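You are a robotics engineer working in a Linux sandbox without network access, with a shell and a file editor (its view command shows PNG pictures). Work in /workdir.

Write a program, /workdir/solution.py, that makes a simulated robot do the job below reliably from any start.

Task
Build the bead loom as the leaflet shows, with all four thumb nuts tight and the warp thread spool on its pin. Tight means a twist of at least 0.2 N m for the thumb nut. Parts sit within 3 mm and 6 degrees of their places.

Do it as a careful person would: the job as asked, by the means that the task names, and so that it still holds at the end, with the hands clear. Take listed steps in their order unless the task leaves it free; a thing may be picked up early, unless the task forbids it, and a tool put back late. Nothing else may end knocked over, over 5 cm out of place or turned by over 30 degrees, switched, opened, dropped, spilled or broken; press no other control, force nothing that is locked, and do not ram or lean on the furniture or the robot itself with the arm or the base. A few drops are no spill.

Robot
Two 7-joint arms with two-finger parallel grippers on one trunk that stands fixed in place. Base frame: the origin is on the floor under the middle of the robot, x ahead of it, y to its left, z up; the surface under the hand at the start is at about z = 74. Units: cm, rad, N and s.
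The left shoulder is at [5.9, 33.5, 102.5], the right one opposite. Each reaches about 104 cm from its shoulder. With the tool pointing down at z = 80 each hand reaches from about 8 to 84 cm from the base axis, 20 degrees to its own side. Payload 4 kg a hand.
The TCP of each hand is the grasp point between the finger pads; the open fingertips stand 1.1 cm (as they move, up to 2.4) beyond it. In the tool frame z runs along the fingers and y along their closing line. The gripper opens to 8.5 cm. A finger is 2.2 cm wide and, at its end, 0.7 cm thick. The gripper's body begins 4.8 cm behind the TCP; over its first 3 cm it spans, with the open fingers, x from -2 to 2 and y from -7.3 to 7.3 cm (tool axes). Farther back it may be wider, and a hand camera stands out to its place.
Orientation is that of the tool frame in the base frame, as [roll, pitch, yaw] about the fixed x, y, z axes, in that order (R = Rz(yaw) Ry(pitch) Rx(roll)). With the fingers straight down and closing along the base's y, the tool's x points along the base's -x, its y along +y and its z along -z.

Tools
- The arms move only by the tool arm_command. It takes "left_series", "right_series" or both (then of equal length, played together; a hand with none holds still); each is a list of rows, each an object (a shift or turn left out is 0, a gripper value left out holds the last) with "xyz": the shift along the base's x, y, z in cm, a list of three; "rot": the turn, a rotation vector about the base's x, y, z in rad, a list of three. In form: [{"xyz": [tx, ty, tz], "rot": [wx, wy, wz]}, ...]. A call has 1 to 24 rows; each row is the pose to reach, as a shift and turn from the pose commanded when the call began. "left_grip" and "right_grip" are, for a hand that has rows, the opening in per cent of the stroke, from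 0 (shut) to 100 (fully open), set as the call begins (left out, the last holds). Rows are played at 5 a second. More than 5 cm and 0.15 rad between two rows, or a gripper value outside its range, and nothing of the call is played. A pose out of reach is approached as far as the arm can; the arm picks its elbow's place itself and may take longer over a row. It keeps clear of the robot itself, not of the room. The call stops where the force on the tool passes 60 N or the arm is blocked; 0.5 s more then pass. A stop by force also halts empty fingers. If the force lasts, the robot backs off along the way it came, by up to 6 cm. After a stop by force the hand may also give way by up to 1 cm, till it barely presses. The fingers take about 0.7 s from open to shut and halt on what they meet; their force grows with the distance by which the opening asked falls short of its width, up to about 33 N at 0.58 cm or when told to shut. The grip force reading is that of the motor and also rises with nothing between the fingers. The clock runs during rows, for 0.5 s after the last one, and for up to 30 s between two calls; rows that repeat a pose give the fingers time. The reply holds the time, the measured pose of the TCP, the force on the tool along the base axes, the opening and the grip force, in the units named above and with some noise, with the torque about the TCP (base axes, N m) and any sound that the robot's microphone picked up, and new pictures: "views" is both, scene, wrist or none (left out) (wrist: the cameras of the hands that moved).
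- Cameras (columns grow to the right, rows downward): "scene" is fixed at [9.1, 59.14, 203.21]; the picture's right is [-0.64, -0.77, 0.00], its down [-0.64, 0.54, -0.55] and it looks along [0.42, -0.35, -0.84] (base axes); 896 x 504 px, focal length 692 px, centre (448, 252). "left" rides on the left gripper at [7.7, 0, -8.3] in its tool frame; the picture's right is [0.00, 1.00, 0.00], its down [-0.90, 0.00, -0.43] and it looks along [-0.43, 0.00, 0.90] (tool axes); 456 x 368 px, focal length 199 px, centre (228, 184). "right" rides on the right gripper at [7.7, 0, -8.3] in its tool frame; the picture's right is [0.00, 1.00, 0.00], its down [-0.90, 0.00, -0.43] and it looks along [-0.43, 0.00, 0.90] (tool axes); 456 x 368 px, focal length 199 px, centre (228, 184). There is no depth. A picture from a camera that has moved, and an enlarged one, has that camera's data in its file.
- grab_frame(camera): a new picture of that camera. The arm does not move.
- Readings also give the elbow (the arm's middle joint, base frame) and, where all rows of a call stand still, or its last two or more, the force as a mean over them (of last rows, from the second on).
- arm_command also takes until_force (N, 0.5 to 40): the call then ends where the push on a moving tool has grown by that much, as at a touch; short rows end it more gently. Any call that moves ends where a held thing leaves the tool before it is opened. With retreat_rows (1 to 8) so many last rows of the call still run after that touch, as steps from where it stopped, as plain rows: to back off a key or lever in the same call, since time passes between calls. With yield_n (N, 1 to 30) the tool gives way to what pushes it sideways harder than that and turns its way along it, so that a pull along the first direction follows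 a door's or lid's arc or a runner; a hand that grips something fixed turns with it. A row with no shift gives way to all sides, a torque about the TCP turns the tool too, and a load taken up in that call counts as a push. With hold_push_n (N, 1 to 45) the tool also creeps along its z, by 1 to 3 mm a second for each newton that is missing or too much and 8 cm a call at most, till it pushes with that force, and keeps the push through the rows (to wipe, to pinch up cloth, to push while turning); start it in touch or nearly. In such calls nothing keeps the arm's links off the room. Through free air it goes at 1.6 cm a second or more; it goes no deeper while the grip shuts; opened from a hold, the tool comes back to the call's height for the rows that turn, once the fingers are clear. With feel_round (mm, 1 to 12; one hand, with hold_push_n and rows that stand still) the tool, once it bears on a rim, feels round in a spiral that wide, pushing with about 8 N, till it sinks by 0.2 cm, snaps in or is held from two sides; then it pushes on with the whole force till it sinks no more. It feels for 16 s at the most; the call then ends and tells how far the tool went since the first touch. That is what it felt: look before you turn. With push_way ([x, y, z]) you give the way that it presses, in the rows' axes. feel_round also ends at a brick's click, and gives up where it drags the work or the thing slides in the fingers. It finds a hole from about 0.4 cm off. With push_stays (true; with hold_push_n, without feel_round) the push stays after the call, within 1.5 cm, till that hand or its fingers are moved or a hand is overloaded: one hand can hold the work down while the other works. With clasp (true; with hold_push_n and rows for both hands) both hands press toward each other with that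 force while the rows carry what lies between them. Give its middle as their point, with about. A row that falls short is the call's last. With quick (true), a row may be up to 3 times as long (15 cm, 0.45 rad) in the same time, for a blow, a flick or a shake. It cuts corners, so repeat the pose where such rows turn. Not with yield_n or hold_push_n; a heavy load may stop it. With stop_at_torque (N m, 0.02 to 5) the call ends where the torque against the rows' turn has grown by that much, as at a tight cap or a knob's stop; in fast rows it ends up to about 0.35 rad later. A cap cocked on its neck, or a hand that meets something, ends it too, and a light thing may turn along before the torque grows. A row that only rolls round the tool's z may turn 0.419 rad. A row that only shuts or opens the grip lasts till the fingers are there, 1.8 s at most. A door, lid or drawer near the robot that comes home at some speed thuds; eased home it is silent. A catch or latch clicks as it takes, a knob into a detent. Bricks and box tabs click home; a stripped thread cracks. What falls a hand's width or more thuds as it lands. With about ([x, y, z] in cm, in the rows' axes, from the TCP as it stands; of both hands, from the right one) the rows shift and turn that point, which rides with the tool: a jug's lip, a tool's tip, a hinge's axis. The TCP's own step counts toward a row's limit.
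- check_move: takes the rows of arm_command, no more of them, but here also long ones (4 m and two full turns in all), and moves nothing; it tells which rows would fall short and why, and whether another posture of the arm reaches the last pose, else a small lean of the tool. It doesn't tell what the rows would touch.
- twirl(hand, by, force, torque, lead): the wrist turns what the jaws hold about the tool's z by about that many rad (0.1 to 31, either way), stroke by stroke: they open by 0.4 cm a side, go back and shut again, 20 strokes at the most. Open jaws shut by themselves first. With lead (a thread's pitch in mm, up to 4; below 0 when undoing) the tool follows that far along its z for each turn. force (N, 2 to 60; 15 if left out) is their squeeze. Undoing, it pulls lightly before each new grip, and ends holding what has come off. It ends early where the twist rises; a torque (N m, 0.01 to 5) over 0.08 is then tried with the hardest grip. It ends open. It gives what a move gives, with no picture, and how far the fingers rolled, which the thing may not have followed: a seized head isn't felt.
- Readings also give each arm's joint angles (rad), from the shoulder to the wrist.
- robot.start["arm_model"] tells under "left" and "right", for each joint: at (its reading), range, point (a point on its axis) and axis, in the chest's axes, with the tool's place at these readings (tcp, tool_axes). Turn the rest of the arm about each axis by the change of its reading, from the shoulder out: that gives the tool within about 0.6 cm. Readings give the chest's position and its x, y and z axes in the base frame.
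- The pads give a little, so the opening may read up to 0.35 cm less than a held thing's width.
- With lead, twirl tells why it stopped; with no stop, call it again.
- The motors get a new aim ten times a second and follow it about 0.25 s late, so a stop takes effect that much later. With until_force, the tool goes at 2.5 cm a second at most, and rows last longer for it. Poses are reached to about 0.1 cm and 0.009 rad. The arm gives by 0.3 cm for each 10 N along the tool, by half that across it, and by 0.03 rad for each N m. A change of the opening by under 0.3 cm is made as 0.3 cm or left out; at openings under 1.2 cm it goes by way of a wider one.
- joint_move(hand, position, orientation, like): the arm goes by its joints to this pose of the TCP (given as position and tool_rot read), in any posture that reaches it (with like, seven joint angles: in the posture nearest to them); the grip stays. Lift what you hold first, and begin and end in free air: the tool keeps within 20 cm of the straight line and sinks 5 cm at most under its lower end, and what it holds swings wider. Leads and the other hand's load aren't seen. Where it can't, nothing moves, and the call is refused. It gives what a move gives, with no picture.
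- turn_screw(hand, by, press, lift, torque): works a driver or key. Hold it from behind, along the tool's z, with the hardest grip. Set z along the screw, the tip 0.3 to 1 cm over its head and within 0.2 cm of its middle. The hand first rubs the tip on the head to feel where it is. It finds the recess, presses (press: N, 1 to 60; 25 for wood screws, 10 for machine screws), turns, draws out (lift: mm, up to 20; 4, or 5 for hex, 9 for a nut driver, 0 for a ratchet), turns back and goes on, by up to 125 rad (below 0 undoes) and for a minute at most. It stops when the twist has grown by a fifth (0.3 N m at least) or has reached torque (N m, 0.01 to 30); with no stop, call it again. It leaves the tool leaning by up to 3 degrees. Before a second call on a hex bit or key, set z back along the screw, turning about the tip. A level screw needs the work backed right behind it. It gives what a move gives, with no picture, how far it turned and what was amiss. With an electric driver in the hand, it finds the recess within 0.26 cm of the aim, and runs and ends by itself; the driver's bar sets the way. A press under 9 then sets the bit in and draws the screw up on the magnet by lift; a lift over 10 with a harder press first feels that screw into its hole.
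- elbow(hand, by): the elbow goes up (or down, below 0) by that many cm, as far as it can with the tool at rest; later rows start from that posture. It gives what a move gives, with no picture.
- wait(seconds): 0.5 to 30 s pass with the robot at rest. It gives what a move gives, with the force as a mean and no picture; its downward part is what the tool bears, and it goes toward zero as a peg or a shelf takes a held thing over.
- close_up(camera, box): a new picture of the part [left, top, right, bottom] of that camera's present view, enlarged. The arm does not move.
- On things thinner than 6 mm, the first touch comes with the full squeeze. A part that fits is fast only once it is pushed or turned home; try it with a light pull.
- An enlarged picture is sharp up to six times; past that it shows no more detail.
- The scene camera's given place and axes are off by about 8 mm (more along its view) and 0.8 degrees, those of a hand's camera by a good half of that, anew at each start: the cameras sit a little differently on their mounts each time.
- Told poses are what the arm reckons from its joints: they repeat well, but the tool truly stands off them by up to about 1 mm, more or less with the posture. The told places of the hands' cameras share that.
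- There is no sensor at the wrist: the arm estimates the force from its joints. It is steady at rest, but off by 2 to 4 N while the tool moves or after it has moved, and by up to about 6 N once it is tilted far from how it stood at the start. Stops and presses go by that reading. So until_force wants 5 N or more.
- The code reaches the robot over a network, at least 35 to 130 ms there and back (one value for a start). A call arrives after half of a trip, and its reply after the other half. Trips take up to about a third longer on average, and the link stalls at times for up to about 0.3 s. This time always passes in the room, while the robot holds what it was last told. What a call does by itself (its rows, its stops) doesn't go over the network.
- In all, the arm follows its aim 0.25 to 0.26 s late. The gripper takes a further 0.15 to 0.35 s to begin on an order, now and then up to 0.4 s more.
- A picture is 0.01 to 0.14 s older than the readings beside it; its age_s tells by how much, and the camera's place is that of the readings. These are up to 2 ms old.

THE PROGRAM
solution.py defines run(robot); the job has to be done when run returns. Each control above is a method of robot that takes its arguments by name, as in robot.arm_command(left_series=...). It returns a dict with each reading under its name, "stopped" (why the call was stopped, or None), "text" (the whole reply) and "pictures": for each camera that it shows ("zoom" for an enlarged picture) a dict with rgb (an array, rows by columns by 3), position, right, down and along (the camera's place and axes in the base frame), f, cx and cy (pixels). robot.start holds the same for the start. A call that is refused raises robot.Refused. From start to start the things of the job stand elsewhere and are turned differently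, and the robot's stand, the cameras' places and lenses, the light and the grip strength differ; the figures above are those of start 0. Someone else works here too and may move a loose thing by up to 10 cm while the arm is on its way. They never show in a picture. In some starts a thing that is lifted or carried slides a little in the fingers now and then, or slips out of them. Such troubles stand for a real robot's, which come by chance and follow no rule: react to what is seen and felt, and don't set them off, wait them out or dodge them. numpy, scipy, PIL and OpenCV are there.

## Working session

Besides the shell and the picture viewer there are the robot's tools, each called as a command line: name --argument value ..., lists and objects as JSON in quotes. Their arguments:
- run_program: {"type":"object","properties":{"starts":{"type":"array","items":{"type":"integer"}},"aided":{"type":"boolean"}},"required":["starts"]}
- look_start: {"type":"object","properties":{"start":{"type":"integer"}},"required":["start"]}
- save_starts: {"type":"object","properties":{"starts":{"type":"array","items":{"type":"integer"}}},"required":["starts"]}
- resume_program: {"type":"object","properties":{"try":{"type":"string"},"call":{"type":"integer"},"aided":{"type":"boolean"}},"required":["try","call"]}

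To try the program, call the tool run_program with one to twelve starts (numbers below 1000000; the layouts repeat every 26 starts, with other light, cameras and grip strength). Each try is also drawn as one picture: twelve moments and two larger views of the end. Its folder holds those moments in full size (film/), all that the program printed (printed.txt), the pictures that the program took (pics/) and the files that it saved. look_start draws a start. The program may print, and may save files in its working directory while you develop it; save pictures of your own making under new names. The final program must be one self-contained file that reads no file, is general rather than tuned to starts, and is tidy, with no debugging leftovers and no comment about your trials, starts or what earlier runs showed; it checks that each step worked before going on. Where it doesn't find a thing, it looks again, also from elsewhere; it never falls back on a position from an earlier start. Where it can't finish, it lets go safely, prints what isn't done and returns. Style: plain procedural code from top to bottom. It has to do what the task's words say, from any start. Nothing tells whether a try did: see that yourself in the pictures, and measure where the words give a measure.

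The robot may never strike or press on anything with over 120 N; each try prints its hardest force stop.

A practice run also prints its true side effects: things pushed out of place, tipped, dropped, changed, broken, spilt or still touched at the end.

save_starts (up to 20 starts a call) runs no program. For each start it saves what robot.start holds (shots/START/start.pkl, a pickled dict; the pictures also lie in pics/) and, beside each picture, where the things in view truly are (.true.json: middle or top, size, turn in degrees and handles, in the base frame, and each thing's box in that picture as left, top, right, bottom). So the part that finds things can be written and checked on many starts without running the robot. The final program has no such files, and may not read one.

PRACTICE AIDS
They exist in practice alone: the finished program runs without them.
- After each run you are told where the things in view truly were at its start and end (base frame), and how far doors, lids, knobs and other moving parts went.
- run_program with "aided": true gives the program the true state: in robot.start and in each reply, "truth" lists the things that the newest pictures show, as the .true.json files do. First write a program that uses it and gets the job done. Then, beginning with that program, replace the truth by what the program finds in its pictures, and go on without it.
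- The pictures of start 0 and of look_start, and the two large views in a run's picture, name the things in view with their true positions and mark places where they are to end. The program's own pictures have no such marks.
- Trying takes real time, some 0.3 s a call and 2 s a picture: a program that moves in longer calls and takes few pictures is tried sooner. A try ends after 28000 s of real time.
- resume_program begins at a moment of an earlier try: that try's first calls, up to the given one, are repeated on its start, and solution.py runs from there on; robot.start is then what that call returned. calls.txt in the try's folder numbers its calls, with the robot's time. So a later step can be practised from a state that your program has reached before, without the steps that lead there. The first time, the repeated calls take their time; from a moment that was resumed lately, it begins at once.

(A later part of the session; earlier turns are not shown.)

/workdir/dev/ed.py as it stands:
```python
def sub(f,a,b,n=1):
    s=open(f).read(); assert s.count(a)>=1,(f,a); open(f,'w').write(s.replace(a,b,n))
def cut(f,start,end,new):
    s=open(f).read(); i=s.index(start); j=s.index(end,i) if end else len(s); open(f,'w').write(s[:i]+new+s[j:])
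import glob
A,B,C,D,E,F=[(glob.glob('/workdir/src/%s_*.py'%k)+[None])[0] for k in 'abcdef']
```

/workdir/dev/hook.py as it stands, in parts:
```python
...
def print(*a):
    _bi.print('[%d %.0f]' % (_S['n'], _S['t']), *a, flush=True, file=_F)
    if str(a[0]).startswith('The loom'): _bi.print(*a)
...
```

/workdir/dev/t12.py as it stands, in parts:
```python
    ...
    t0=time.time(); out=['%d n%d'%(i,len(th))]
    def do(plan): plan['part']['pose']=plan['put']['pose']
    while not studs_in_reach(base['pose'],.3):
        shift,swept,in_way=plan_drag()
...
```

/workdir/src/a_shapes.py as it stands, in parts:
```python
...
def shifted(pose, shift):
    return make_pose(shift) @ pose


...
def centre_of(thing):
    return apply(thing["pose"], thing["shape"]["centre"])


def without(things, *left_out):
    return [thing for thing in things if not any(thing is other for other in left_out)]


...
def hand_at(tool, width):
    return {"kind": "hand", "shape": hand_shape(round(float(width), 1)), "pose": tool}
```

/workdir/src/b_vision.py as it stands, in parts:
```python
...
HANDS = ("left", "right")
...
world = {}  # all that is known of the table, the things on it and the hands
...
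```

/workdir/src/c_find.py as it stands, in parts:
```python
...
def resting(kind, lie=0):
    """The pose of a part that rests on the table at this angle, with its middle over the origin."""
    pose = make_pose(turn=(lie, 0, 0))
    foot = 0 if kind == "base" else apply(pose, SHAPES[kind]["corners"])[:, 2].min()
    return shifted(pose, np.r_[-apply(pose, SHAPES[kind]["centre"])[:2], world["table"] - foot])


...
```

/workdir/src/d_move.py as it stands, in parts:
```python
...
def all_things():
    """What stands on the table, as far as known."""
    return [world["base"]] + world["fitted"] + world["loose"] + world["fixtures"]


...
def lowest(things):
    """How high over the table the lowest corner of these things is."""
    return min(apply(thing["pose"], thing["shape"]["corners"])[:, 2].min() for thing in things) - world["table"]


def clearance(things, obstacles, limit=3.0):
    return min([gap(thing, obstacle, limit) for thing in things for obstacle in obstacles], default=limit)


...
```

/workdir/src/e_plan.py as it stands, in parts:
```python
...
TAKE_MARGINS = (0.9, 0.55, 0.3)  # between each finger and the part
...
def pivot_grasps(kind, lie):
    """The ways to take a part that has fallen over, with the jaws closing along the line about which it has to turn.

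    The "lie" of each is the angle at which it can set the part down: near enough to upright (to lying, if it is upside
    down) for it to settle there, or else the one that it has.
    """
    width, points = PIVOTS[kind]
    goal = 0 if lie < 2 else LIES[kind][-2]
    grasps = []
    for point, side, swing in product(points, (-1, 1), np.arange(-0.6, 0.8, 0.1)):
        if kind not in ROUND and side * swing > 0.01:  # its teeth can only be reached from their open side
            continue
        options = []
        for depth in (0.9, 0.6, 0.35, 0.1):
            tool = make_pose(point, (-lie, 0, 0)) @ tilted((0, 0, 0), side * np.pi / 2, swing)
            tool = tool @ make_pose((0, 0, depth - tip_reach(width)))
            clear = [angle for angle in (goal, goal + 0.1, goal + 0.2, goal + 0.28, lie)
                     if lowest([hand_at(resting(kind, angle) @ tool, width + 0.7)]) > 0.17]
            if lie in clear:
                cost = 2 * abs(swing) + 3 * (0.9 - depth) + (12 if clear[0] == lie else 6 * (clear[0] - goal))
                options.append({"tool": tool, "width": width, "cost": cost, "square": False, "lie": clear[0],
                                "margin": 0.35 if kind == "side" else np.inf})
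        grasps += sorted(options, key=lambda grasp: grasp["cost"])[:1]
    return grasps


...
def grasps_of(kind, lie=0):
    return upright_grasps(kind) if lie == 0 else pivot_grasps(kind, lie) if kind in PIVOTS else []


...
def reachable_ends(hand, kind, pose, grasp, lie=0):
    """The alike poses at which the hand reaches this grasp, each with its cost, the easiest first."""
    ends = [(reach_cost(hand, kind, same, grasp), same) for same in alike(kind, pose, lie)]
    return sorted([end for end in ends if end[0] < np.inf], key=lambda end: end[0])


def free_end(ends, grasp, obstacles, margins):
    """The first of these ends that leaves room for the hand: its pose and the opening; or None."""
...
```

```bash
    # Shutting the jaws has centred the part between them; the rest of the arm's miss stays.
    miss = inverse(arm["tool"]) @ part["pose"] @ grasp["tool"]
    arm.update(held=part, grasp=grasp, source={"pose": part["pose"], "opening": opening, "lie": part["lie"]},
               in_hand=make_pose(miss[:3, 3] * (1, 0, 1), turn_of(miss) * (0, 1, 0)) @ inverse(grasp["tool"]))
    world["loose"] = without(world["loose"], part)
    rise(hand)


def look_holding(hand):
    """A view with a part in the hand. Notes how the part has slid in the fingers, if it clearly has."""
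    arm, view = arms[hand], look(hand)
    if arm["grasp"]["square"]:
        part, bare = view["carried"][0], dict(view, carried=[])
        kept, slid = dict(part), dict(part)
        confirm([bare], kept, all_things(), (0.04, 0, 0.04, 0, 0.003, 0), (0.15,))
        confirm([bare], slid, all_things(), (0.6, 0, 0.6, 0, 0.15, 0), (0.8, 0.4, 0.2, 0.15))
        slide = inverse(part["pose"]) @ slid["pose"]
        print('   held %.2f %.2f' % (kept['score'], slid['score']), slide[[0, 2], 3], '%.3f' % turn_of(slide)[1], slid['spread'][[0, 2, 4]], 'w', arm['width'])  #D
        if slid["score"] > max(kept["score"] + 0.15, 0.5) and norm(slide[:3, 3]) + 3 * norm(turn_of(slide)) > 0.35:
            print('   SLID')  #D
            view["carried"], arm["in_hand"] = [slid], inverse(view["tool"]) @ slid["pose"]
    return view


def let_go(hand, opening):
    arms[hand]["held"] = None
    set_opening(hand, max(opening, arms[hand]["width"] + 0.5))
    rise(hand)


def put_down(hand, put):
    """Sets the held part on the table. If that is to change how it rests, it has to be sought there."""
    arm = arms[hand]
    part = dict(arm["held"], pose=put["pose"])
    travel(hand, overhead(part["kind"], put["pose"], arm["grasp"]))
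    look_holding(hand)
    tool = put["pose"] @ inverse(arm["in_hand"])
    if strain(hand, tool, REACH + 0.6) == np.inf or lowest([hand_at(tool, put["opening"])]) < 0:
        tool = put["pose"] @ arm["grasp"]["tool"]
    go(hand, shifted(tool, 3 * UP), 2.0)
    press(hand, shifted(tool, -0.15 * UP), 6)
    print('   put', (arm['tool'] - tool)[:3, 3], arm['width'], arm['joints'])  #D
    let_go(hand, put["opening"])
    world["loose"].append(part)
    if put["lie"] != part["lie"]:
        forget(part)
        travel(hand, survey_poses(hand)[0])
        take_posture(hand, survey_poses(hand)[0])


def relay(plan):
    print('relay', plan['hand'], plan['part']['kind'], centre_of(plan['part']), '->', plan['put']['pose'][:2, 3], 'cost %.1f' % plan['grasp']['cost'], plan['grasp']['square'], plan['part']['lie'], plan['grasp']['lie'])  #D
    world["plan"] = plan
    take(plan)
    put_down(plan["hand"], plan["put"])


def clear_hands():
    """After a step has gone wrong: sets what a hand holds on the table, and lifts the hands clear."""
    for hand, arm in arms.items():
        for afresh in (True, False):
            try:
                rise(hand)
                if arm["held"]:
                    part, pose = arm["held"], arm["tool"] @ arm["in_hand"]
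                    put = afresh and free_spot(hand, part["kind"], pose, arm["grasp"], part["lie"], all_things())
                    put_down(hand, put or arm["source"])
            except Trouble as trouble:
                print(f"While clearing the hand: {trouble}.")


# ---------------------------------------------------------------- bringing the base within reach

def loom_seat(x, y, z, yaw=0.0):
    return make_pose((x, y, z), yaw * UP)


def studs_in_reach(base, margin):
    """Whether a hand can stand upright over each stud, as it must to turn the nut."""
    def reach(hand, stud):
        return norm(np.r_[stud[:2], world["table"] + CARRY + 2.9 + WRIST] - SHOULDERS[hand])

    return all(min(reach(hand, stud) for hand in HANDS) < REACH - margin
               for stud in apply(base, [(x, y, 0) for x, y in STUDS]))


def plan_drag():
    """The shortest pull that brings the studs within reach, with the parts that lie in its way."""
    loom, options = joined([world["base"]] + world["fitted"]), []
    for angle in np.arange(-0.6, 0.61, 0.2):
        shifts = [length * np.array([-np.cos(angle), np.sin(angle), 0]) for length in np.arange(1, 20, 0.5)]
        shift = next((shift for shift in shifts if studs_in_reach(shifted(loom["pose"], shift), 1.2)), None)
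        if shift is not None:
            swept = [dict(loom, pose=shifted(loom["pose"], share * shift)) for share in (0.5, 1.15)]
            in_way = [part for part in world["loose"] if clearance([part], swept) < 1.5]
            off_table = not world["top"][cell_of(apply(swept[1]["pose"], SHAPES["base"]["corners"]))].all()
            options.append((norm(shift) + 4 * abs(angle) + 8 * len(in_way) + 30 * off_table, shift, swept, in_way))
    if not options:
        raise Trouble("the base is out of reach")
    return min(options, key=lambda option: option[0])[1:]


def drag_base():
    """Clears the way and pulls the base nearer by the stud that is next to its middle."""
    shift, swept, in_way = plan_drag()
    print('drag', shift, [part['kind'] for part in in_way])  #D
    if in_way:
        plan = plan_relay(in_way[:1], keep_out=swept)
        if plan is None:
            raise Trouble(f"a {in_way[0]['kind']} lies in the base's way")
        return relay(plan)
    seat = min((loom_seat(-STUD, y, 0) for y in (-STUD, STUD)), key=lambda seat: (world["base"]["pose"] @ seat)[0, 3])
    options = [(cost + grasp["cost"], hand, grasp, pose) for hand in HANDS for grasp in grasps_of("stud")[:4]
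               for cost, pose in reachable_ends(hand, "stud", world["base"]["pose"] @ seat, grasp)]
    for _, hand, grasp, pose in sorted(options, key=lambda option: option[0]):
        if free_opening(pose, grasp, world["loose"] + world["fixtures"], (1.0,)):
            break
    else:
        raise Trouble("no hand can get at the base's stud")
    seat = inverse(world["base"]["pose"]) @ pose
    check_loom(hand, views_of(hand, pose[:3, 3], (0,)))
    if not close_on(hand, "stud", world["base"]["pose"] @ seat, grasp, 2.6):
        raise Trouble("the fingers didn't get hold of the base's stud")
    start = arms[hand]["tool"]
    press(hand, shifted(arms[hand]["aim"], shift), 20, 0.5)
    move_loom(shifted(world["base"]["pose"], (arms[hand]["tool"] - start)[:3, 3] * (1, 1, 0)))
    let_go(hand, 2.6)
    locate_loom(views_of(hand, centre_of(world["base"]), (0, -1.4)), anywhere=True)


# ---------------------------------------------------------------- building the loom

# The leaflet's steps: the part, its seats in the loom's frame, and how high it is when it begins to go in.
STEPS = [
    ("side", [loom_seat(0, y, BASE_TOP) for y in (-STUD, STUD)], STUD_TOP),
    ("roller", [loom_seat(x, 0, BASE_TOP + 3.52, np.pi / 2) for x in (-ROLLER_X, ROLLER_X)], BASE_TOP + 5.3),
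    ("bridge", [loom_seat(x, 0, BASE_TOP + 2.75, np.pi / 2) for x in (-BRIDGE_X, BRIDGE_X)], BASE_TOP + 4),
    ("rail", [loom_seat(0, y, BASE_TOP + 4) for y in (-STUD, STUD)], STUD_TOP),
    ("nut", [loom_seat(x, y, BASE_TOP + 5.2) for x, y in STUDS], STUD_TOP),
    ("spool", [loom_seat(PIN_X, 0, BASE_TOP)], PIN_TOP),
]


def true_seat(kind, seat, views):
    """Where the part belongs. Rollers and bridges lie in the sides, which have some play on their studs."""
    pose = world["base"]["pose"] @ seat
    if kind in ("roller", "bridge"):
        sides = [dict(thing) for thing in world["fitted"] if thing["kind"] == "side"]
        others = [thing for thing in all_things() if thing["kind"] != "side"]
        fit(views, sides, (0.05, 0.05, 0.01, 0.005, 0.001, 0.01), others, (0.3, 0.15))
        notches = [apply(side["pose"], [(seat[0, 3], 0, 0), (-seat[0, 3], 0, 0)]) for side in sides]
        notches = [pair[norm(pair - pose[:3, 3]).argmin()] for pair in notches]
        pose = shifted(pose, (np.mean(notches, 0) - pose[:3, 3]) * (1, 1, 0))
    return pose


def wiggle(hand, tool, size):
    """Pushes the held part down lightly while it goes round in a spiral and turns a little to and fro."""
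    start = shifted(tool, (arms[hand]["aim"][2, 3] - tool[2, 3]) * UP)
    angles = np.arange(1, 24) * 0.82
    poses = [make_pose(start[:3, 3] + size * angle / angles[-1] * np.array([np.cos(angle), np.sin(angle), 0]),
                       0.06 * size * np.sin(0.6 * angle) * UP) @ shifted(start, -start[:3, 3]) for angle in angles]
    play(hand, poses + [start], hold_push_n=5, push_way=[0, 0, -1])


def lower_in(hand, tool):
    """Lowers the held part till it sits, feeling for the way where it catches. False if it stays high."""
    arm = arms[hand]
    for size in (0, 0.2, 0.35, 0.35):
        if size:
            wiggle(hand, tool, size)
        press(hand, shifted(tool, -0.3 * UP), 6)
        print('   pushed', size, 'left %.2f' % (arm['tool'][2, 3] - tool[2, 3]), (arm['tool'] - tool)[:2, 3], arm['force'])  #D
        if arm["tool"][2, 3] - tool[2, 3] < 0.35:
            return True
    return False


def roll(hand, angle, **options):
    """Turns the tool about its own axis, clockwise as seen from behind it."""
    steps = np.linspace(0, angle, int(abs(angle) / 0.15) + 2)[1:]
    return play(hand, [arms[hand]["aim"] @ make_pose(turn=step * UP) for step in steps], **options)


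def start_thread(hand, tool, feel):
    """Sets the nut on its stud and turns it under a light push. True if it then holds against a light pull."""
    arm = arms[hand]
    press(hand, tool, 6, 0.15)
    print('   touched %.2f' % (arm['tool'][2, 3] - tool[2, 3]), (arm['tool'] - tool)[:2, 3])  #D
    if feel:
        wiggle(hand, tool, 0.3)
    for share in (0.5, 1):
        roll(hand, share * (arm["roll"] + 2.6), hold_push_n=5)
        print('   rolled %.2f' % (arm['tool'][2, 3] - tool[2, 3]), (arm['tool'] - tool)[:2, 3], '%.2f' % arm['roll'], arm['force'])  #D
    readings = []
    for lift in (0.25, 0.3, -0.3):
        play(hand, [shifted(arm["aim"], lift * UP)] * 3)
        readings.append(arm["tool"][2, 3] + 0.03 * arm["force"][2])
    print('   pull test %.2f' % (readings[1] - readings[0]))  #D
    return readings[1] - readings[0] < 0.08


def insert(hand, seat, entry):
    """Carries the held part to its seat and lowers it in, measuring the loom and the part on the way."""
    arm = arms[hand]
    kind, depth = arm["held"]["kind"], entry - seat[2, 3]
    top = overhead(kind, world["base"]["pose"] @ seat, arm["grasp"])
    views = []
    for forward in (8, 5, 2, 0):
        tool = shifted(top, forward * top[:3, 0] * (1, 1, 0) + 4 * UP)
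        if strain(hand, tool) < np.inf and clearance(moving_things(hand, tool), world["fixtures"]) > 2.5:
            travel(hand, tool)
            views.append(look_holding(hand))
            break
    travel(hand, top)
    views.append(look_holding(hand))
    check_loom(hand, views)
    for attempt in range(2):
        tool = true_seat(kind, seat, views) @ inverse(arm["in_hand"])
        must_go(hand, shifted(tool, (depth + 1.5) * UP), 2.0)
        views = views[:2 * (attempt == 0)] + [look_holding(hand)]
        check_loom(hand, views)
        tool = true_seat(kind, seat, views) @ inverse(arm["in_hand"])
        if kind == "nut" and (norm(arm["in_hand"][:2, 3]) > 0.2 or arm["in_hand"][2, 2] > -0.998):
            raise Trouble("the nut has slid in the fingers")
        must_go(hand, shifted(tool, (depth + 2) * UP), 2.0)
        must_go(hand, shifted(tool, (depth + 0.7) * UP), 0.5)
        print('   miss', (arm['tool'] - tool)[:2, 3], turn_of(inverse(tool) @ arm['tool']))  #D
        if start_thread(hand, tool, attempt > 0) if kind == "nut" else lower_in(hand, tool):
            return
        go(hand, shifted(arm["aim"], (tool[2, 3] + depth + 1.5 - arm["aim"][2, 3]) * UP), 0.5)
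    raise Trouble(f"the {kind} doesn't go in")


def tighten(hand, height):
    """Runs the nut down its stud and turns it on with the hardest grip, till the pads slip.

    height is that of the tool with the nut home. True if the twist of a tight nut was felt, and then felt again.
    """
    arm, felt = arms[hand], 0
    arm["held"] = None
    for count in range(8):
        reply = note(world["robot"].twirl(hand=hand, by=20, lead=1.0, torque=0.25))
        lose_aim(hand)
        print('   twirl', arm['tool'][:3, 3], '%.2f' % height, reply['stopped'], reply.get('fingers rolled'), reply.get('strokes'), NUTS())  #D
        felt += any(sign in (reply["stopped"] or "") for sign in ("rose to the torque", "turns too hard"))
        go(hand, tool_pose((*arm["tool"][:2, 3], height + 0.15), bearing(hand, arm["tool"]) + 1), 1.0)
        if felt or count == 7:
            set_opening(hand, 0)
            roll(hand, 2)
            print('   hard stroke', NUTS())  #D
            set_opening(hand, 3.6)
        if felt == 2:
            return True
    return False


def measure_seated(hand, kind, seat):
    """The part as it shows in or near its seat, or None; and whether it is within the task's limits."""
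    set_opening(hand, STROKE)
    views = [look(hand)]
    for more in (False, True):
        if more:
            views += views_of(hand, (world["base"]["pose"] @ seat)[:3, 3], (-1.2, 1.2))
        part = make_thing(kind, world["base"]["pose"] @ seat)
        world["fitted"].append(part)
        locate_loom(views)
        world["fitted"].pop()
        score = confirm(views, part, all_things(), (0.3, 0.3, 0.3 * (kind in ROUND), 0, 0, 0.03), (0.6, 0.3, 0.15))
        error = inverse(world["base"]["pose"] @ seat) @ part["pose"]
        print('   seated %.2f' % score, error[:3, 3], turn_of(error))  #D
        if score > 0.45 and norm(error[:3, 3]) < 0.3 and norm(turn_of(error)) < 0.08:
            return part, True
    return (part if score > 0.45 else None), False


def seat_part(plan, seat, entry):
    """Takes a part, sets it in its seat and checks that it is there."""
    hand, kind = plan["hand"], plan["part"]["kind"]
    put = inverse(world["base"]["pose"]) @ plan["put"]["pose"]
    if kind == "nut":  # wind the wrist back, so that the first turn can be a long one
        wound = bearing(hand, plan["put"]["pose"] @ plan["grasp"]["tool"]) + 2
        put = put @ make_pose(turn=(wound - yaw_of(plan["put"]["pose"])) * UP)
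    print('fit', kind, hand, 'cost %.2f' % plan['grasp']['cost'], centre_of(plan['part']), '->', plan['put']['pose'][:2, 3], plan['take']['opening'], plan['put']['opening'])  #D
    world["plan"] = plan
    take(plan)
    insert(hand, put, entry)
    is_tight = kind == "nut" and tighten(hand, (world["base"]["pose"] @ put @ plan["grasp"]["tool"])[2, 3])
    let_go(hand, plan["put"]["opening"])
    part, is_seated = measure_seated(hand, kind, put)
    if is_seated or is_tight:
        world["fitted"].append(dict(make_thing(kind, world["base"]["pose"] @ put), seat=seat))
    elif part is not None:
        world["loose"].append(part)
        raise Trouble(f"the {kind} doesn't sit right")
    else:
        world["lost_near"] = (world["base"]["pose"] @ put)[:3, 3]
        raise Trouble(f"the {kind} isn't in its seat")


def next_move(kind, seat, entry):
    """One move toward filling this seat: pulling the base nearer, a search, moving a part on the table, or seating it."""
    parts = [part for part in world["loose"] if part["kind"] == kind]
    if not parts or world["lost_near"] is not None:
        return search(kind)
    if not studs_in_reach(world["base"]["pose"], 0.3) and not world["fitted"]:
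        return drag_base()
    plan = plan_direct(parts, world["base"]["pose"] @ seat)
    if plan is not None:
        return seat_part(plan, seat, entry)
    plan = plan_relay(parts, world["base"]["pose"] @ seat)
    if plan is not None:
        return relay(plan)
    forget(parts[0])
    raise Trouble(f"no hand can bring a {kind} to its seat")


def is_filled(seat):
    return any(thing["seat"] is seat for thing in world["fitted"])


def build():
    for kind, seats, entry in STEPS:
        for seat in sorted(seats, key=lambda seat: -(world["base"]["pose"] @ seat)[0, 3]):
            for _ in range(14):
                world["plan"] = None
                try:
                    next_move(kind, seat, entry)
                except Trouble as trouble:
                    print(f"Trying again: {trouble}.")
                    if world["plan"]:
                        world["failures"].append((world["plan"]["hand"], id(world["plan"]["grasp"])))
                    clear_hands()
                if is_filled(seat):
                    break
            else:
                raise Trouble(f"a {kind} couldn't be fitted")


def run(robot):
    try:
        get_ready(robot)
        build()
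        print("The loom is built.")
    except (Trouble, robot.Refused) as trouble:
        left = [kind for kind, seats, _ in STEPS for seat in seats if not is_filled(seat)]
        print(f"The loom isn't finished: {trouble}. Not fitted: {', '.join(left)}.")
        clear_hands()
    for hand in HANDS:
        try:
            park(hand)
        except Trouble as trouble:
            print(f"The hand stays where it is: {trouble}.")
EOF
python3 - <<'EOF'
exec(open('/workdir/dev/ed.py').read())
cut(E,'def grasp_cost(','def plan_direct(','''def grasp_cost(hand, grasp):
    """Grasps that have gone wrong before come later."""
    return grasp["cost"] + 0.5 * world["failures"].count((hand, id(grasp))) ** 2


''')
sub(E,'grasp_cost(hand, kind, grasp)','grasp_cost(hand, grasp)')
sub(E,'grasp_cost(hand, part["kind"], grasp)','grasp_cost(hand, grasp)')
sub('/workdir/dev/hook.py','_look = look','''def NUTS():
    return [(t['centre'], t['yaw']) for t in _S['last'].get('truth') or [] if t['name'] == 'thumb nut' and t['centre'][2] > 80 and any(norm(np.array(t['centre'][:2]) - a['tool'][:2, 3]) < 2 for a in arms.values())]
_look = look''')
sub('/workdir/dev/hook.py',"things=[(t['kind'], t['pose']) for t in all_things()]","things=[(t['kind'], t['pose'], t['lie']) for t in all_things()]")
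sub('/workdir/dev/dv.py',"make_thing(k,p) for k,p in l['things']","make_thing(*t) for t in l['things']")
EOF
python3 dev/build.py && cat > /tmp/p.py <<'EOF'
exec(open('/workdir/dev/dv.py').read())
for f in sorted(glob.glob('/workdir/src/[d-z]_*.py')): exec(compile(open(f).read(),f,'exec'))
world['table']=74.
for k in PIVOTS:
    for lie in LIES[k][1:]:
        G=grasps_of(k,lie); print(k,round(lie,2),len(G))
        for g in sorted(G,key=lambda g:g['cost'])[:(9 if k!='side' else 12):(1 if k!='side' else 2)]:
            a=resting(k,lie)@g['tool']; b=resting(k,g['lie'])@g['tool']
            tilt=lambda t: np.arctan2(t[:2,2]@t[:2,0]/norm(t[:2,0]),-t[2,2])
            print('   cost %.1f  put lie %.2f  tilt take %.2f put %.2f  low %.2f %.2f'%(g['cost'],g['lie'],tilt(a),tilt(b),lowest([hand_at(a,g['width'])]),lowest([hand_at(b,g['width'])])), 'tip',apply(g['tool'],(0,0,tip_reach(g['width']))))
EOF
python3 /tmp/p.py
```

```text
1696 lines
side 1.57 30
   cost 2.6  put lie 0.28  tilt take -0.00 put 1.29  low 0.20 0.91 tip [-12.25  -0.6    4.05]
   cost 12.9  put lie 1.57  tilt take -0.00 put -0.00  low 0.20 0.20 tip [-12.25  -0.6    4.05]
   cost 13.1  put lie 1.57  tilt take 0.10 put 0.10  low 0.13 0.13 tip [-12.25   -0.597   4.11 ]
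   cost 13.1  put lie 1.57  tilt take 0.10 put 0.10  low 0.13 0.13 tip [12.25  -0.597  4.11 ]
   cost 13.3  put lie 1.57  tilt take 0.20 put 0.20  low 0.07 0.07 tip [-12.25   -0.588   4.169]
   cost 13.3  put lie 1.57  tilt take 0.20 put 0.20  low 0.07 0.07 tip [12.25  -0.588  4.169]
bridge 1.57 15
   cost 12.9  put lie 1.57  tilt take -0.00 put -0.00  low 0.10 0.10 tip [-0.  -0.6  2.4]
   cost 12.9  put lie 1.57  tilt take -0.00 put -0.00  low 0.10 0.10 tip [ 0.  -0.6  2.4]
   cost 13.1  put lie 1.57  tilt take 0.10 put 0.10  low 0.03 0.03 tip [-0.    -0.597  2.46 ]
   cost 13.1  put lie 1.57  tilt take -0.10 put -0.10  low 0.03 0.03 tip [ 0.    -0.597  2.46 ]
   cost 13.3  put lie 1.57  tilt take 0.20 put 0.20  low -0.03 -0.03 tip [-0.    -0.588  2.519]
   cost 13.3  put lie 1.57  tilt take -0.20 put -0.20  low -0.03 -0.03 tip [ 0.    -0.588  2.519]
   cost 14.2  put lie 1.57  tilt take 0.30 put 0.30  low 0.16 0.16 tip [-0.    -0.334  2.503]
   cost 14.2  put lie 1.57  tilt take -0.30 put -0.30  low 0.16 0.16 tip [ 0.    -0.334  2.503]
   cost 14.4  put lie 1.57  tilt take 0.40 put 0.40  low 0.11 0.11 tip [-0.    -0.322  2.536]
nut 0.92 28
   cost 0.9  put lie 0.00  tilt take -0.00 put 0.92  low 0.73 0.14 tip [-0.    -0.477  0.717]
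   cost 1.1  put lie 0.00  tilt take -0.10 put 0.82  low 0.66 0.16 tip [-0.    -0.439  0.671]
   cost 1.3  put lie 0.00  tilt take 0.20 put -0.72  low 0.60 0.17 tip [ 0.    -0.396  0.629]
   cost 1.3  put lie 0.00  tilt take -0.20 put 0.72  low 0.60 0.17 tip [-0.    -0.396  0.629]
   cost 1.5  put lie 0.00  tilt take 0.30 put -0.62  low 0.55 0.18 tip [ 0.    -0.349  0.592]
   cost 1.5  put lie 0.00  tilt take -0.30 put 0.62  low 0.55 0.18 tip [-0.    -0.349  0.592]
   cost 1.7  put lie 0.00  tilt take 0.40 put -0.52  low 0.50 0.21 tip [ 0.    -0.298  0.559]
   cost 1.7  put lie 0.10  tilt take 0.10 put 0.92  low 0.66 0.22 tip [-0.    -0.511  0.766]
   cost 1.7  put lie 0.10  tilt take 0.10 put -0.72  low 0.66 0.24 tip [ 0.    -0.439  0.671]
nut 1.57 28
   cost 2.5  put lie 0.28  tilt take -0.40 put 0.89  low 0.17 0.16 tip [-0.    -0.829  0.73 ]
   cost 2.5  put lie 0.10  tilt take -0.50 put 0.97  low 0.41 0.19 tip [-0.    -0.527  0.792]
   cost 2.7  put lie 0.10  tilt take -0.60 put 0.87  low 0.38 0.24 tip [-0.    -0.495  0.741]
   cost 2.7  put lie 0.20  tilt take -0.30 put 1.07  low 0.49 0.21 tip [-0.    -0.573  0.903]
   cost 2.9  put lie 0.10  tilt take 0.70 put -0.77  low 0.36 0.24 tip [ 0.    -0.459  0.693]
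   cost 3.0  put lie 0.28  tilt take -0.20 put 1.09  low 0.54 0.17 tip [-0.    -0.588  0.961]
   cost 3.3  put lie 0.20  tilt take 0.60 put -0.77  low 0.38 0.31 tip [ 0.    -0.495  0.741]
   cost 4.3  put lie 0.28  tilt take 0.50 put -0.79  low 0.62 0.28 tip [ 0.    -0.307  0.912]
   cost 12.0  put lie 1.57  tilt take -0.00 put -0.00  low 0.37 0.37 tip [-0.   -0.9   1.08]
nut 3.14 18
   cost 3.8  put lie 1.67  tilt take -0.40 put 1.07  low 0.15 0.53 tip [-0.    -0.039  1.172]
   cost 4.2  put lie 1.77  tilt take -0.30 put 1.07  low 0.22 0.55 tip [-0.    -0.03   1.176]
   cost 4.5  put lie 1.85  tilt take -0.20 put 1.09  low 0.28 0.47 tip [-0.    -0.02   1.178]
   cost 13.7  put lie 3.14  tilt take -0.00 put -0.00  low 0.17 0.17 tip [-0.   -0.    1.43]
   cost 13.7  put lie 3.14  tilt take -0.00 put -0.00  low 0.17 0.17 tip [ 0.   -0.    1.43]
   cost 14.6  put lie 3.14  tilt take 0.10 put 0.10  low 0.35 0.35 tip [-0.    0.01  1.18]
   cost 14.6  put lie 3.14  tilt take 0.10 put 0.10  low 0.35 0.35 tip [ 0.   -0.01  1.18]
   cost 14.6  put lie 3.14  tilt take -0.10 put -0.10  low 0.35 0.35 tip [-0.   -0.01  1.18]
   cost 14.6  put lie 3.14  tilt take -0.10 put -0.10  low 0.35 0.35 tip [0.   0.01 1.18]
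spool 1.63 28
   cost 1.0  put lie 0.00  tilt take -0.50 put 1.13  low 0.57 0.84 tip [-0.    -0.814  2.116]
   cost 1.2  put lie 0.00  tilt take -0.60 put 1.03  low 0.56 1.35 tip [-0.    -0.772  2.037]
   cost 1.4  put lie 0.10  tilt take -0.40 put 1.13  low 0.59 1.02 tip [-0.    -0.848  2.199]
   cost 1.8  put lie 0.20  tilt take -0.30 put 1.13  low 0.63 1.16 tip [-0.    -0.874  2.285]
   cost 2.0  put lie 0.10  tilt take 0.70 put -0.83  low 0.56 0.74 tip [ 0.    -0.721  1.962]
   cost 2.1  put lie 0.28  tilt take -0.20 put 1.15  low 0.67 1.06 tip [-0.    -0.891  2.374]
   cost 2.4  put lie 0.20  tilt take 0.60 put -0.83  low 0.56 0.88 tip [ 0.    -0.772  2.037]
   cost 2.7  put lie 0.28  tilt take 0.50 put -0.85  low 0.57 0.71 tip [ 0.    -0.814  2.116]
   cost 3.5  put lie 0.28  tilt take -0.10 put 1.25  low 1.28 0.24 tip [-0.    -0.35   2.486]
spool 3.14 28
   cost 0.8  put lie 1.63  tilt take -0.40 put 1.11  low 1.39 0.23 tip [-0.    -0.35   3.329]
   cost 1.0  put lie 1.63  tilt take -0.50 put 1.01  low 1.37 0.55 tip [-0.    -0.431  3.29 ]
   cost 1.2  put lie 1.63  tilt take -0.60 put 0.91  low 1.36 0.58 tip [-0.    -0.508  3.243]
   cost 1.2  put lie 1.73  tilt take -0.30 put 1.11  low 1.43 0.36 tip [-0.    -0.266  3.36 ]
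   cost 1.6  put lie 1.83  tilt take -0.20 put 1.11  low 1.47 0.49 tip [-0.    -0.179  3.382]
   cost 1.9  put lie 1.91  tilt take -0.10 put 1.13  low 1.53 0.37 tip [-0.    -0.09   3.396]
   cost 2.0  put lie 1.73  tilt take 0.70 put -0.71  low 1.36 0.69 tip [ 0.    -0.58   3.188]
   cost 2.2  put lie 1.83  tilt take 0.50 put -0.81  low 1.37 0.27 tip [ 0.    -0.431  3.29 ]
   cost 2.4  put lie 1.83  tilt take 0.60 put -0.71  low 1.36 0.81 tip [ 0.    -0.508  3.243]
```

```bash
cd /workdir && python3 - <<'EOF'
exec(open('/workdir/dev/ed.py').read())
sub(E,'side * swing > 0.01','side * swing < -0.01')
sub(E,'''                     if lowest([hand_at(resting(kind, angle) @ tool, width + 0.7)]) > 0.17]''','''                     if -0.65 < swing - side * (lie - angle) < 1.0
                     and lowest([hand_at(resting(kind, angle) @ tool, width)]) > 0.14]''')
EOF
python3 /tmp/p.py | grep -v "cost 1[2-9]"
python3 - <<'EOF'
exec(open('/workdir/dev/ed.py').read())
sub('/workdir/dev/t12.py',"def do(plan): plan['part']['pose']=plan['put']['pose']","def do(plan): plan['part']['pose']=plan['put']['pose']\n    if i==4: lf['pose']=shifted(lf['pose'],(4,0,0))")
EOF
(python3 dev/t12.py 0 1 2 3 4 5 6 7 8 9 10 11 12 > /tmp/o1.txt & python3 dev/t12.py 13 14 15 16 17 18 19 20 21 22 23 24 25 > /tmp/o2.txt; wait); cat /tmp/o1.txt /tmp/o2.txt | cut -c1-420
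```

```text
side 1.57 30
   cost 3.3  put lie 0.10  tilt take -0.50 put 0.97  low 0.16 3.29 tip [-12.25   -0.307   3.882]
   cost 3.6  put lie 0.00  tilt take -0.60 put 0.97  low 0.32 3.37 tip [-12.25   -0.083   3.994]
   cost 3.7  put lie 0.20  tilt take -0.40 put 0.97  low 0.21 3.31 tip [-12.25   -0.322   3.914]
   cost 3.9  put lie 0.28  tilt take -0.30 put 0.99  low 0.26 3.28 tip [-12.25   -0.334   3.947]
   cost 5.5  put lie 0.28  tilt take 0.70 put -0.59  low 0.27 3.64 tip [-12.25   -0.076   3.986]
bridge 1.57 15
   cost 3.6  put lie 0.00  tilt take -0.60 put 0.97  low 0.22 1.67 tip [-0.    -0.083  2.344]
   cost 3.9  put lie 0.28  tilt take -0.30 put 0.99  low 0.16 1.61 tip [-0.    -0.334  2.297]
   cost 4.0  put lie 0.10  tilt take -0.50 put 0.97  low 0.28 1.73 tip [-0.    -0.088  2.352]
   cost 4.4  put lie 0.20  tilt take -0.40 put 0.97  low 0.34 1.76 tip [-0.    -0.092  2.361]
   cost 5.5  put lie 0.28  tilt take 0.70 put -0.59  low 0.17 1.98 tip [ 0.    -0.076  2.336]
nut 0.92 28
   cost 0.9  put lie 0.00  tilt take -0.00 put 0.92  low 0.73 0.14 tip [-0.    -0.477  0.717]
   cost 1.1  put lie 0.00  tilt take -0.10 put 0.82  low 0.66 0.16 tip [-0.    -0.439  0.671]
   cost 1.3  put lie 0.00  tilt take -0.20 put 0.72  low 0.60 0.17 tip [-0.    -0.396  0.629]
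   cost 1.5  put lie 0.00  tilt take 0.30 put -0.62  low 0.55 0.18 tip [ 0.    -0.349  0.592]
   cost 1.5  put lie 0.00  tilt take -0.30 put 0.62  low 0.55 0.18 tip [-0.    -0.349  0.592]
   cost 1.7  put lie 0.00  tilt take 0.40 put -0.52  low 0.50 0.21 tip [ 0.    -0.298  0.559]
   cost 1.7  put lie 0.10  tilt take 0.10 put 0.92  low 0.66 0.22 tip [-0.    -0.511  0.766]
   cost 1.7  put lie 0.00  tilt take -0.40 put 0.52  low 0.50 0.21 tip [-0.    -0.298  0.559]
   cost 1.9  put lie 0.00  tilt take 0.50 put -0.42  low 0.47 0.24 tip [ 0.    -0.245  0.532]
nut 1.57 28
   cost 2.5  put lie 0.28  tilt take -0.40 put 0.89  low 0.17 0.16 tip [-0.    -0.829  0.73 ]
   cost 2.5  put lie 0.10  tilt take -0.50 put 0.97  low 0.41 0.19 tip [-0.    -0.527  0.792]
   cost 2.7  put lie 0.10  tilt take -0.60 put 0.87  low 0.38 0.24 tip [-0.    -0.495  0.741]
   cost 3.2  put lie 0.28  tilt take -0.30 put 0.99  low 0.49 0.30 tip [-0.    -0.573  0.903]
   cost 4.0  put lie 0.28  tilt take 0.70 put -0.59  low 0.36 0.38 tip [ 0.    -0.459  0.693]
nut 3.14 18
   cost 4.4  put lie 1.77  tilt take -0.40 put 0.97  low 0.15 0.64 tip [-0.    -0.039  1.172]
   cost 4.7  put lie 1.85  tilt take -0.30 put 0.99  low 0.22 0.63 tip [-0.    -0.03   1.176]
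spool 1.63 28
   cost 1.8  put lie 0.10  tilt take -0.60 put 0.93  low 0.56 1.55 tip [-0.    -0.772  2.037]
   cost 2.2  put lie 0.20  tilt take -0.50 put 0.93  low 0.57 1.69 tip [-0.    -0.814  2.116]
   cost 2.5  put lie 0.28  tilt take -0.40 put 0.95  low 0.59 1.78 tip [-0.    -0.848  2.199]
spool 3.14 28
   cost 1.2  put lie 1.63  tilt take -0.60 put 0.91  low 1.36 0.58 tip [-0.    -0.508  3.243]
   cost 1.6  put lie 1.73  tilt take -0.50 put 0.91  low 1.37 0.72 tip [-0.    -0.431  3.29 ]
   cost 2.0  put lie 1.83  tilt take -0.40 put 0.91  low 1.39 0.84 tip [-0.    -0.35   3.329]
   cost 2.3  put lie 1.91  tilt take -0.30 put 0.93  low 1.43 0.92 tip [-0.    -0.266  3.36 ]
   cost 2.6  put lie 1.83  tilt take 0.70 put -0.61  low 1.36 0.81 tip [ 0.    -0.58   3.188]
   cost 2.9  put lie 1.91  tilt take 0.60 put -0.63  low 1.36 0.90 tip [ 0.    -0.508  3.243]
0 n14 clear-nut drag-4,0 siL0.0 siL0.9 roR0.0 [relay roller r4.5 [80. -1.]>[79. -1.]] roL1.4 brR0.0 brR0.9 raL0.0!0.6 raL0.4 nuL0.0 nuL0.0 nuR0.0 [relay nut l1.4 [82. 13.]>[71. 25.]] nuL0.0 spR0.4 3s
1 n14 siL0.0 siL0.0 [relay roller r0.9 [ 76. -17.]>[ 75. -17.]] roL1.4 roR1.8 brR1.8 brR0.4 raL0.0 raL0.0 nuL0.0 nuL0.0 [relay nut l0.9 [76. 16.]>[73. 31.]] nuL0.0 [relay nut l1.4 [82. 12.]>[71. 33.]] nuL0.0 spR0.0 3s
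2 n14 drag-2,0 siL0.4 siL0.0 roL1.4 roR1.8 brR0.0 brL1.4 raL0.0!1.1 raL0.0 nuL0.0 nuL0.0 nuL0.0 nuL0.0 spR0.0 1s
3 n14 siL0.0 siL0.0 roR0.9 roR0.0 brL0.0 brR0.0 raL0.0 raL0.0 nuL0.0!1.1 nuR0.0 nuL0.0 nuL0.0 spR0.0 1s
4 n14 clear-nut drag-3,0 siL0.0 siL0.4 roL1.8 roR0.4 brL1.4 brR0.4 raL0.4 NOWAY-rail[array([84.,  9.])] nuL0.0 nuL0.0 nuL0.0 [relay nut r0.9 [ 79. -13.]>[ 69. -15.]] nuR0.0 spR0.0 1s
5 n14 siL0.4 siL0.4 roR0.4 [relay roller r4.5 [ 84. -28.]>[ 83. -27.]] roR2.2 brR0.4 brR1.8 raL0.0 raL0.0 nuL0.0 [relay nut r0.0 [ 53. -27.]>[ 51. -15.]] nuL0.0 nuR0.0 [relay nut l0.9 [78.  8.]>[55.  5.]] nuL0.0 spR0.0 3s
6 n14 clear-nut clear-nut drag-5,0 siL0.4 siL0.4 roR0.0 [relay roller r5.1 [90. -8.]>[85. -9.]] roL1.8 brR0.4 [relay bridge r2.7 [ 82. -27.]>[ 81. -27.]] brR1.8 raL0.4 raL0.0 nuL0.0 nuL0.0 [relay nut r0.4 [ 76. -17.]>[ 71. -19.]] nuR0.0 [relay nut r1.8 [83.  1.]>[59. 31.]] nuL0.0!1.1 spR0.0 5s
7 n14 clear-nut drag-2,-0 siL0.9 siL0.0 roR0.4 roR1.4 brR0.0 brR0.4 raL0.9 raL0.0 nuR0.0 nuL0.0 nuL0.0 [relay nut l1.4 [80.  3.]>[71. 25.]] nuL0.0 spR0.9 2s
8 n14 clear-nut clear-nut drag-8,-2 siL0.9 siL0.0 roR0.0 roR1.8 brR0.0 brR0.4 raL0.4 raL0.0 nuR0.0 nuL0.0 nuL0.0 nuL0.0 spR0.0 1s
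9 n14 siL0.0 siL0.0 roR0.0!1.1 roR0.4 brR0.0 brR0.0 raL0.0 raL0.0 nuL0.0 nuL0.0 nuR0.0!1.1 nuL0.0 spR0.0 1s
10 n14 drag-3,1 siL0.4 siL0.4 roR0.4 [relay roller r4.5 [ 82. -18.]>[ 81. -25.]] roR1.8 brR0.4 brR1.8 raL0.4 raL1.5!1.1 nuL0.0 nuL0.0 nuR0.0 [relay nut l1.4 [83. 17.]>[71. 31.]] nuL0.0 spL1.4 3s
11 n14 siL0.0 siL0.0 roR0.0 roR0.4 brR0.0 brR0.4 raL0.0 [relay rail l3.5 [57. 18.]>[59. 21.]] raL0.0 nuR0.0 nuL0.0 nuR0.0 [relay nut r0.4 [ 74. -12.]>[ 71. -15.]] nuR0.0 spR0.0 4s
12 n14 clear-roller drag-3,-2 siL0.9 siL0.0 roR0.0 roR0.9 brR0.0 [relay bridge r1.8 [ 80. -26.]>[ 75. -27.]] brR0.9 raL0.9 raL0.0 nuL0.0 nuR0.0 nuR0.0 [relay nut r1.4 [78. -4.]>[53. -3.]] nuL0.0 spR0.0 2s
13 n14 clear-nut clear-nut drag-5,0 siL2.2!0.6 siL0.0 roR1.8 roR0.0 brR1.4 brR0.0 raL0.4 raL0.0 nuL0.0 nuL0.0 nuR0.0 nuR0.0!0.6 spL0.9 2s
14 n14 siL0.0 siL0.0 roR0.4 roL0.9 brL0.0 brL0.0 raL0.4 raL1.5!0.6 nuL0.0 nuL0.0 nuL0.0 nuL0.0 spR0.0 1s
15 n14 siL0.0 siL0.0 roR1.8 roR0.9 brL1.4 brR0.0 raL0.0 raL0.0 nuL0.0 nuR0.0 nuL0.0 nuR0.0 spR0.0 1s
16 n14 siL0.4 siL0.0 roR0.0 roR0.9 brR0.0 brR0.0 raL0.4 raL0.0 nuR0.0 nuL0.0 nuR0.0 [relay nut l0.9 [79. 10.]>[71. 17.]] nuL0.0 spR0.9 2s
17 n14 siL0.4 siL0.0 roR0.9 roR1.8 brR0.9 brR1.4 raL0.4!1.1 raL0.0 nuL0.0 nuL0.0 nuL0.0 nuL0.0 spR0.4 1s
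18 n14 siL0.4 siL0.0 roR1.4 [relay roller r3.9 [ 80. -31.]>[ 77. -31.]] roR1.4 brR0.0 brR0.9 raL0.4!1.1 raL0.0 nuR0.0 nuL0.0 nuR0.0 [relay nut l0.4 [74. 10.]>[71. 25.]] nuL0.0 spR0.0 1s
19 n14 siL0.0 siL0.0 roR0.0 roR0.4 brR0.0 brR0.0 raL0.0 raL0.0 nuR0.0 nuL0.0!0.6 nuR0.0 nuR0.0 spR0.0 1s
20 n14 siL0.0 siL0.0 roR0.0 [relay roller r1.4 [80. -8.]>[77. -5.]] roL1.4 brL0.0 brL1.4 raL0.0 raL0.0 nuL0.0 nuL0.0 nuR0.0 nuL0.0 spR0.4 1s
21 n14 clear-bridge clear-nut clear-nut clear-nut drag-10,-2 siL0.9 siL0.4 roR0.0!1.1 roR1.8 brR0.0 brR0.4!1.1 raL0.4 raL0.0 [relay nut l0.9 [69. 49.]>[ 59. -21.]] nuR0.0 nuL0.0 nuL0.0 nuL0.0 spR0.9 8s
22 n14 clear-nut clear-nut clear-nut drag-12,0 siL0.9 siL0.0 roR1.4 roR0.4 brR0.9 brR0.0 raL0.9 raL0.0 nuL0.0 nuR0.0 nuL0.0 nuL0.0 spL0.0 2s
23 n14 siL0.4 siL0.0 roR0.4 [relay roller l5.1 [85.  9.]>[81. 25.]] roL1.4 brL0.4 brR1.8 raL0.4 raL0.0 nuL0.0 nuL0.0 nuL0.0 nuL0.0 spR1.8 2s
24 n14 siL0.0 siL0.0 roR0.0 [relay roller r0.0 [ 71. -32.]>[ 71. -29.]] roL1.8 brR0.0 brL0.0 raL0.0 raL0.0 nuL0.0 nuL0.0 nuR0.0 nuL0.0!1.1 spR0.0 1s
25 n14 siL0.0 siL0.0 roR0.0 roR0.0 brL0.0 brR0.0 raR0.0 raL0.0 nuL0.0 nuR0.0 nuL0.0 nuR0.0 spR0.0 1s
```

```bash
cd /workdir && cat > /tmp/d.py <<'EOF'
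import sys; sys.argv=['x','4']
exec(open('/workdir/dev/t12.py').read())
p=[t for t in world['loose'] if t['kind']=='rail'][0]
print(p['pose'],lf['pose'][:3,3],centre_of(base))
for hand in HANDS:
  for g in grasps_of('rail'):
    e=reachable_ends(hand,'rail',p['pose'],g)
    if e:
        t=e[0][1]@g['tool']; h=[hand_at(t,3)]
        print(hand,'%.1f'%g['cost'],t[:3,3],t[:3,2],'low %.2f'%lowest(h),'leaf %.1f'%clearance(h,[lf]),'obst %.2f'%clearance(h,without(all_things(),p)), free_end(e,g,without(all_things(),p),TAKE_MARGINS) is not None)
EOF
python3 /tmp/d.py | cut -c1-200 | head -40; ls runs/007_start4; grep -a "leaflet" -r runs/007_start4/*.txt | head
```

```text
4 n14 clear-nut drag-3,0 siL0.0 siL0.4 roL1.8 roR0.4 brL1.4 brR0.4 raL0.4 NOWAY-rail[array([84.,  9.])] nuL0.0 nuL0.0 nuL0.0 [relay nut r0.9 [ 79. -13.]>[ 69. -15.]] nuR0.0 spR0.0 1s
[[ 0.  -1.   0.  84.2]
 [ 1.   0.   0.   9. ]
 [ 0.   0.   1.  74. ]
 [ 0.   0.   0.   1. ]] [92.   9.1 74. ] [66.     9.1   78.075]
left 5.0 [83.634  9.    76.845] [ 0.408 -0.    -0.913] low -0.20 leaf 3.0 obst 1.83 False
left 5.0 [83.634  9.    76.845] [ 0.408 -0.    -0.913] low -0.20 leaf 3.0 obst 1.83 False
left 4.5 [83.808  9.41  76.914] [ 0.282 -0.296 -0.913] low -0.07 leaf 3.0 obst 3.00 False
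left 5.9 [83.659  9.41  76.966] [ 0.39  -0.296 -0.872] low -0.17 leaf 3.0 obst 2.17 False
left 5.4 [83.861  9.784 76.813] [ 0.244 -0.565 -0.788] low -0.06 leaf 3.0 obst 3.00 False
left 6.8 [83.733  9.784 76.873] [ 0.337 -0.565 -0.754] low -0.16 leaf 3.0 obst 2.75 False
left 5.4 [83.79  15.    76.796] [ 0.296 -0.    -0.955] low -0.09 leaf 3.0 obst 2.26 False
left 6.8 [83.634 15.    76.845] [ 0.408 -0.    -0.913] low -0.20 leaf 3.0 obst 1.43 False
left 6.3 [83.808 15.41  76.914] [ 0.282 -0.296 -0.913] low -0.07 leaf 3.0 obst 2.39 False
left 7.7 [83.659 15.41  76.966] [ 0.39  -0.296 -0.872] low -0.17 leaf 3.0 obst 1.46 False
left 7.2 [83.861 15.784 76.813] [ 0.244 -0.565 -0.788] low -0.06 leaf 3.0 obst 2.22 False
left 8.6 [83.733 15.784 76.873] [ 0.337 -0.565 -0.754] low -0.16 leaf 3.0 obst 1.78 False
left 6.9 [83.79  20.    76.796] [ 0.296 -0.    -0.955] low -0.09 leaf 3.0 obst 1.78 False
left 8.3 [83.634 20.    76.845] [ 0.408 -0.    -0.913] low -0.20 leaf 3.0 obst 1.09 False
left 7.8 [83.808 20.41  76.914] [ 0.282 -0.296 -0.913] low -0.07 leaf 3.0 obst 1.60 False
left 9.2 [83.659 20.41  76.966] [ 0.39  -0.296 -0.872] low -0.17 leaf 3.0 obst 0.66 False
left 8.7 [83.861 20.784 76.813] [ 0.244 -0.565 -0.788] low -0.06 leaf 3.0 obst 1.57 False
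left 10.1 [83.733 20.784 76.873] [ 0.337 -0.565 -0.754] low -0.16 leaf 3.0 obst 0.69 False
right 6.8 [83.733  8.216 76.873] [ 0.337  0.565 -0.754] low -0.16 leaf 3.0 obst 3.00 False
right 7.7 [83.659  2.59  76.966] [ 0.39   0.296 -0.872] low -0.17 leaf 3.0 obst 2.02 False
right 8.6 [83.733  2.216 76.873] [ 0.337  0.565 -0.754] low -0.16 leaf 3.0 obst 2.05 False
right 9.2 [83.659 -2.41  76.966] [ 0.39   0.296 -0.872] low -0.17 leaf 3.0 obst 2.43 False
right 8.7 [83.861 -2.784 76.813] [ 0.244  0.565 -0.788] low -0.06 leaf 3.0 obst 3.00 False
right 10.1 [83.733 -2.784 76.873] [ 0.337  0.565 -0.754] low -0.16 leaf 3.0 obst 3.00 False
calls.txt
film
film.png
log.pkl
pics
printed.txt
solution.py
```

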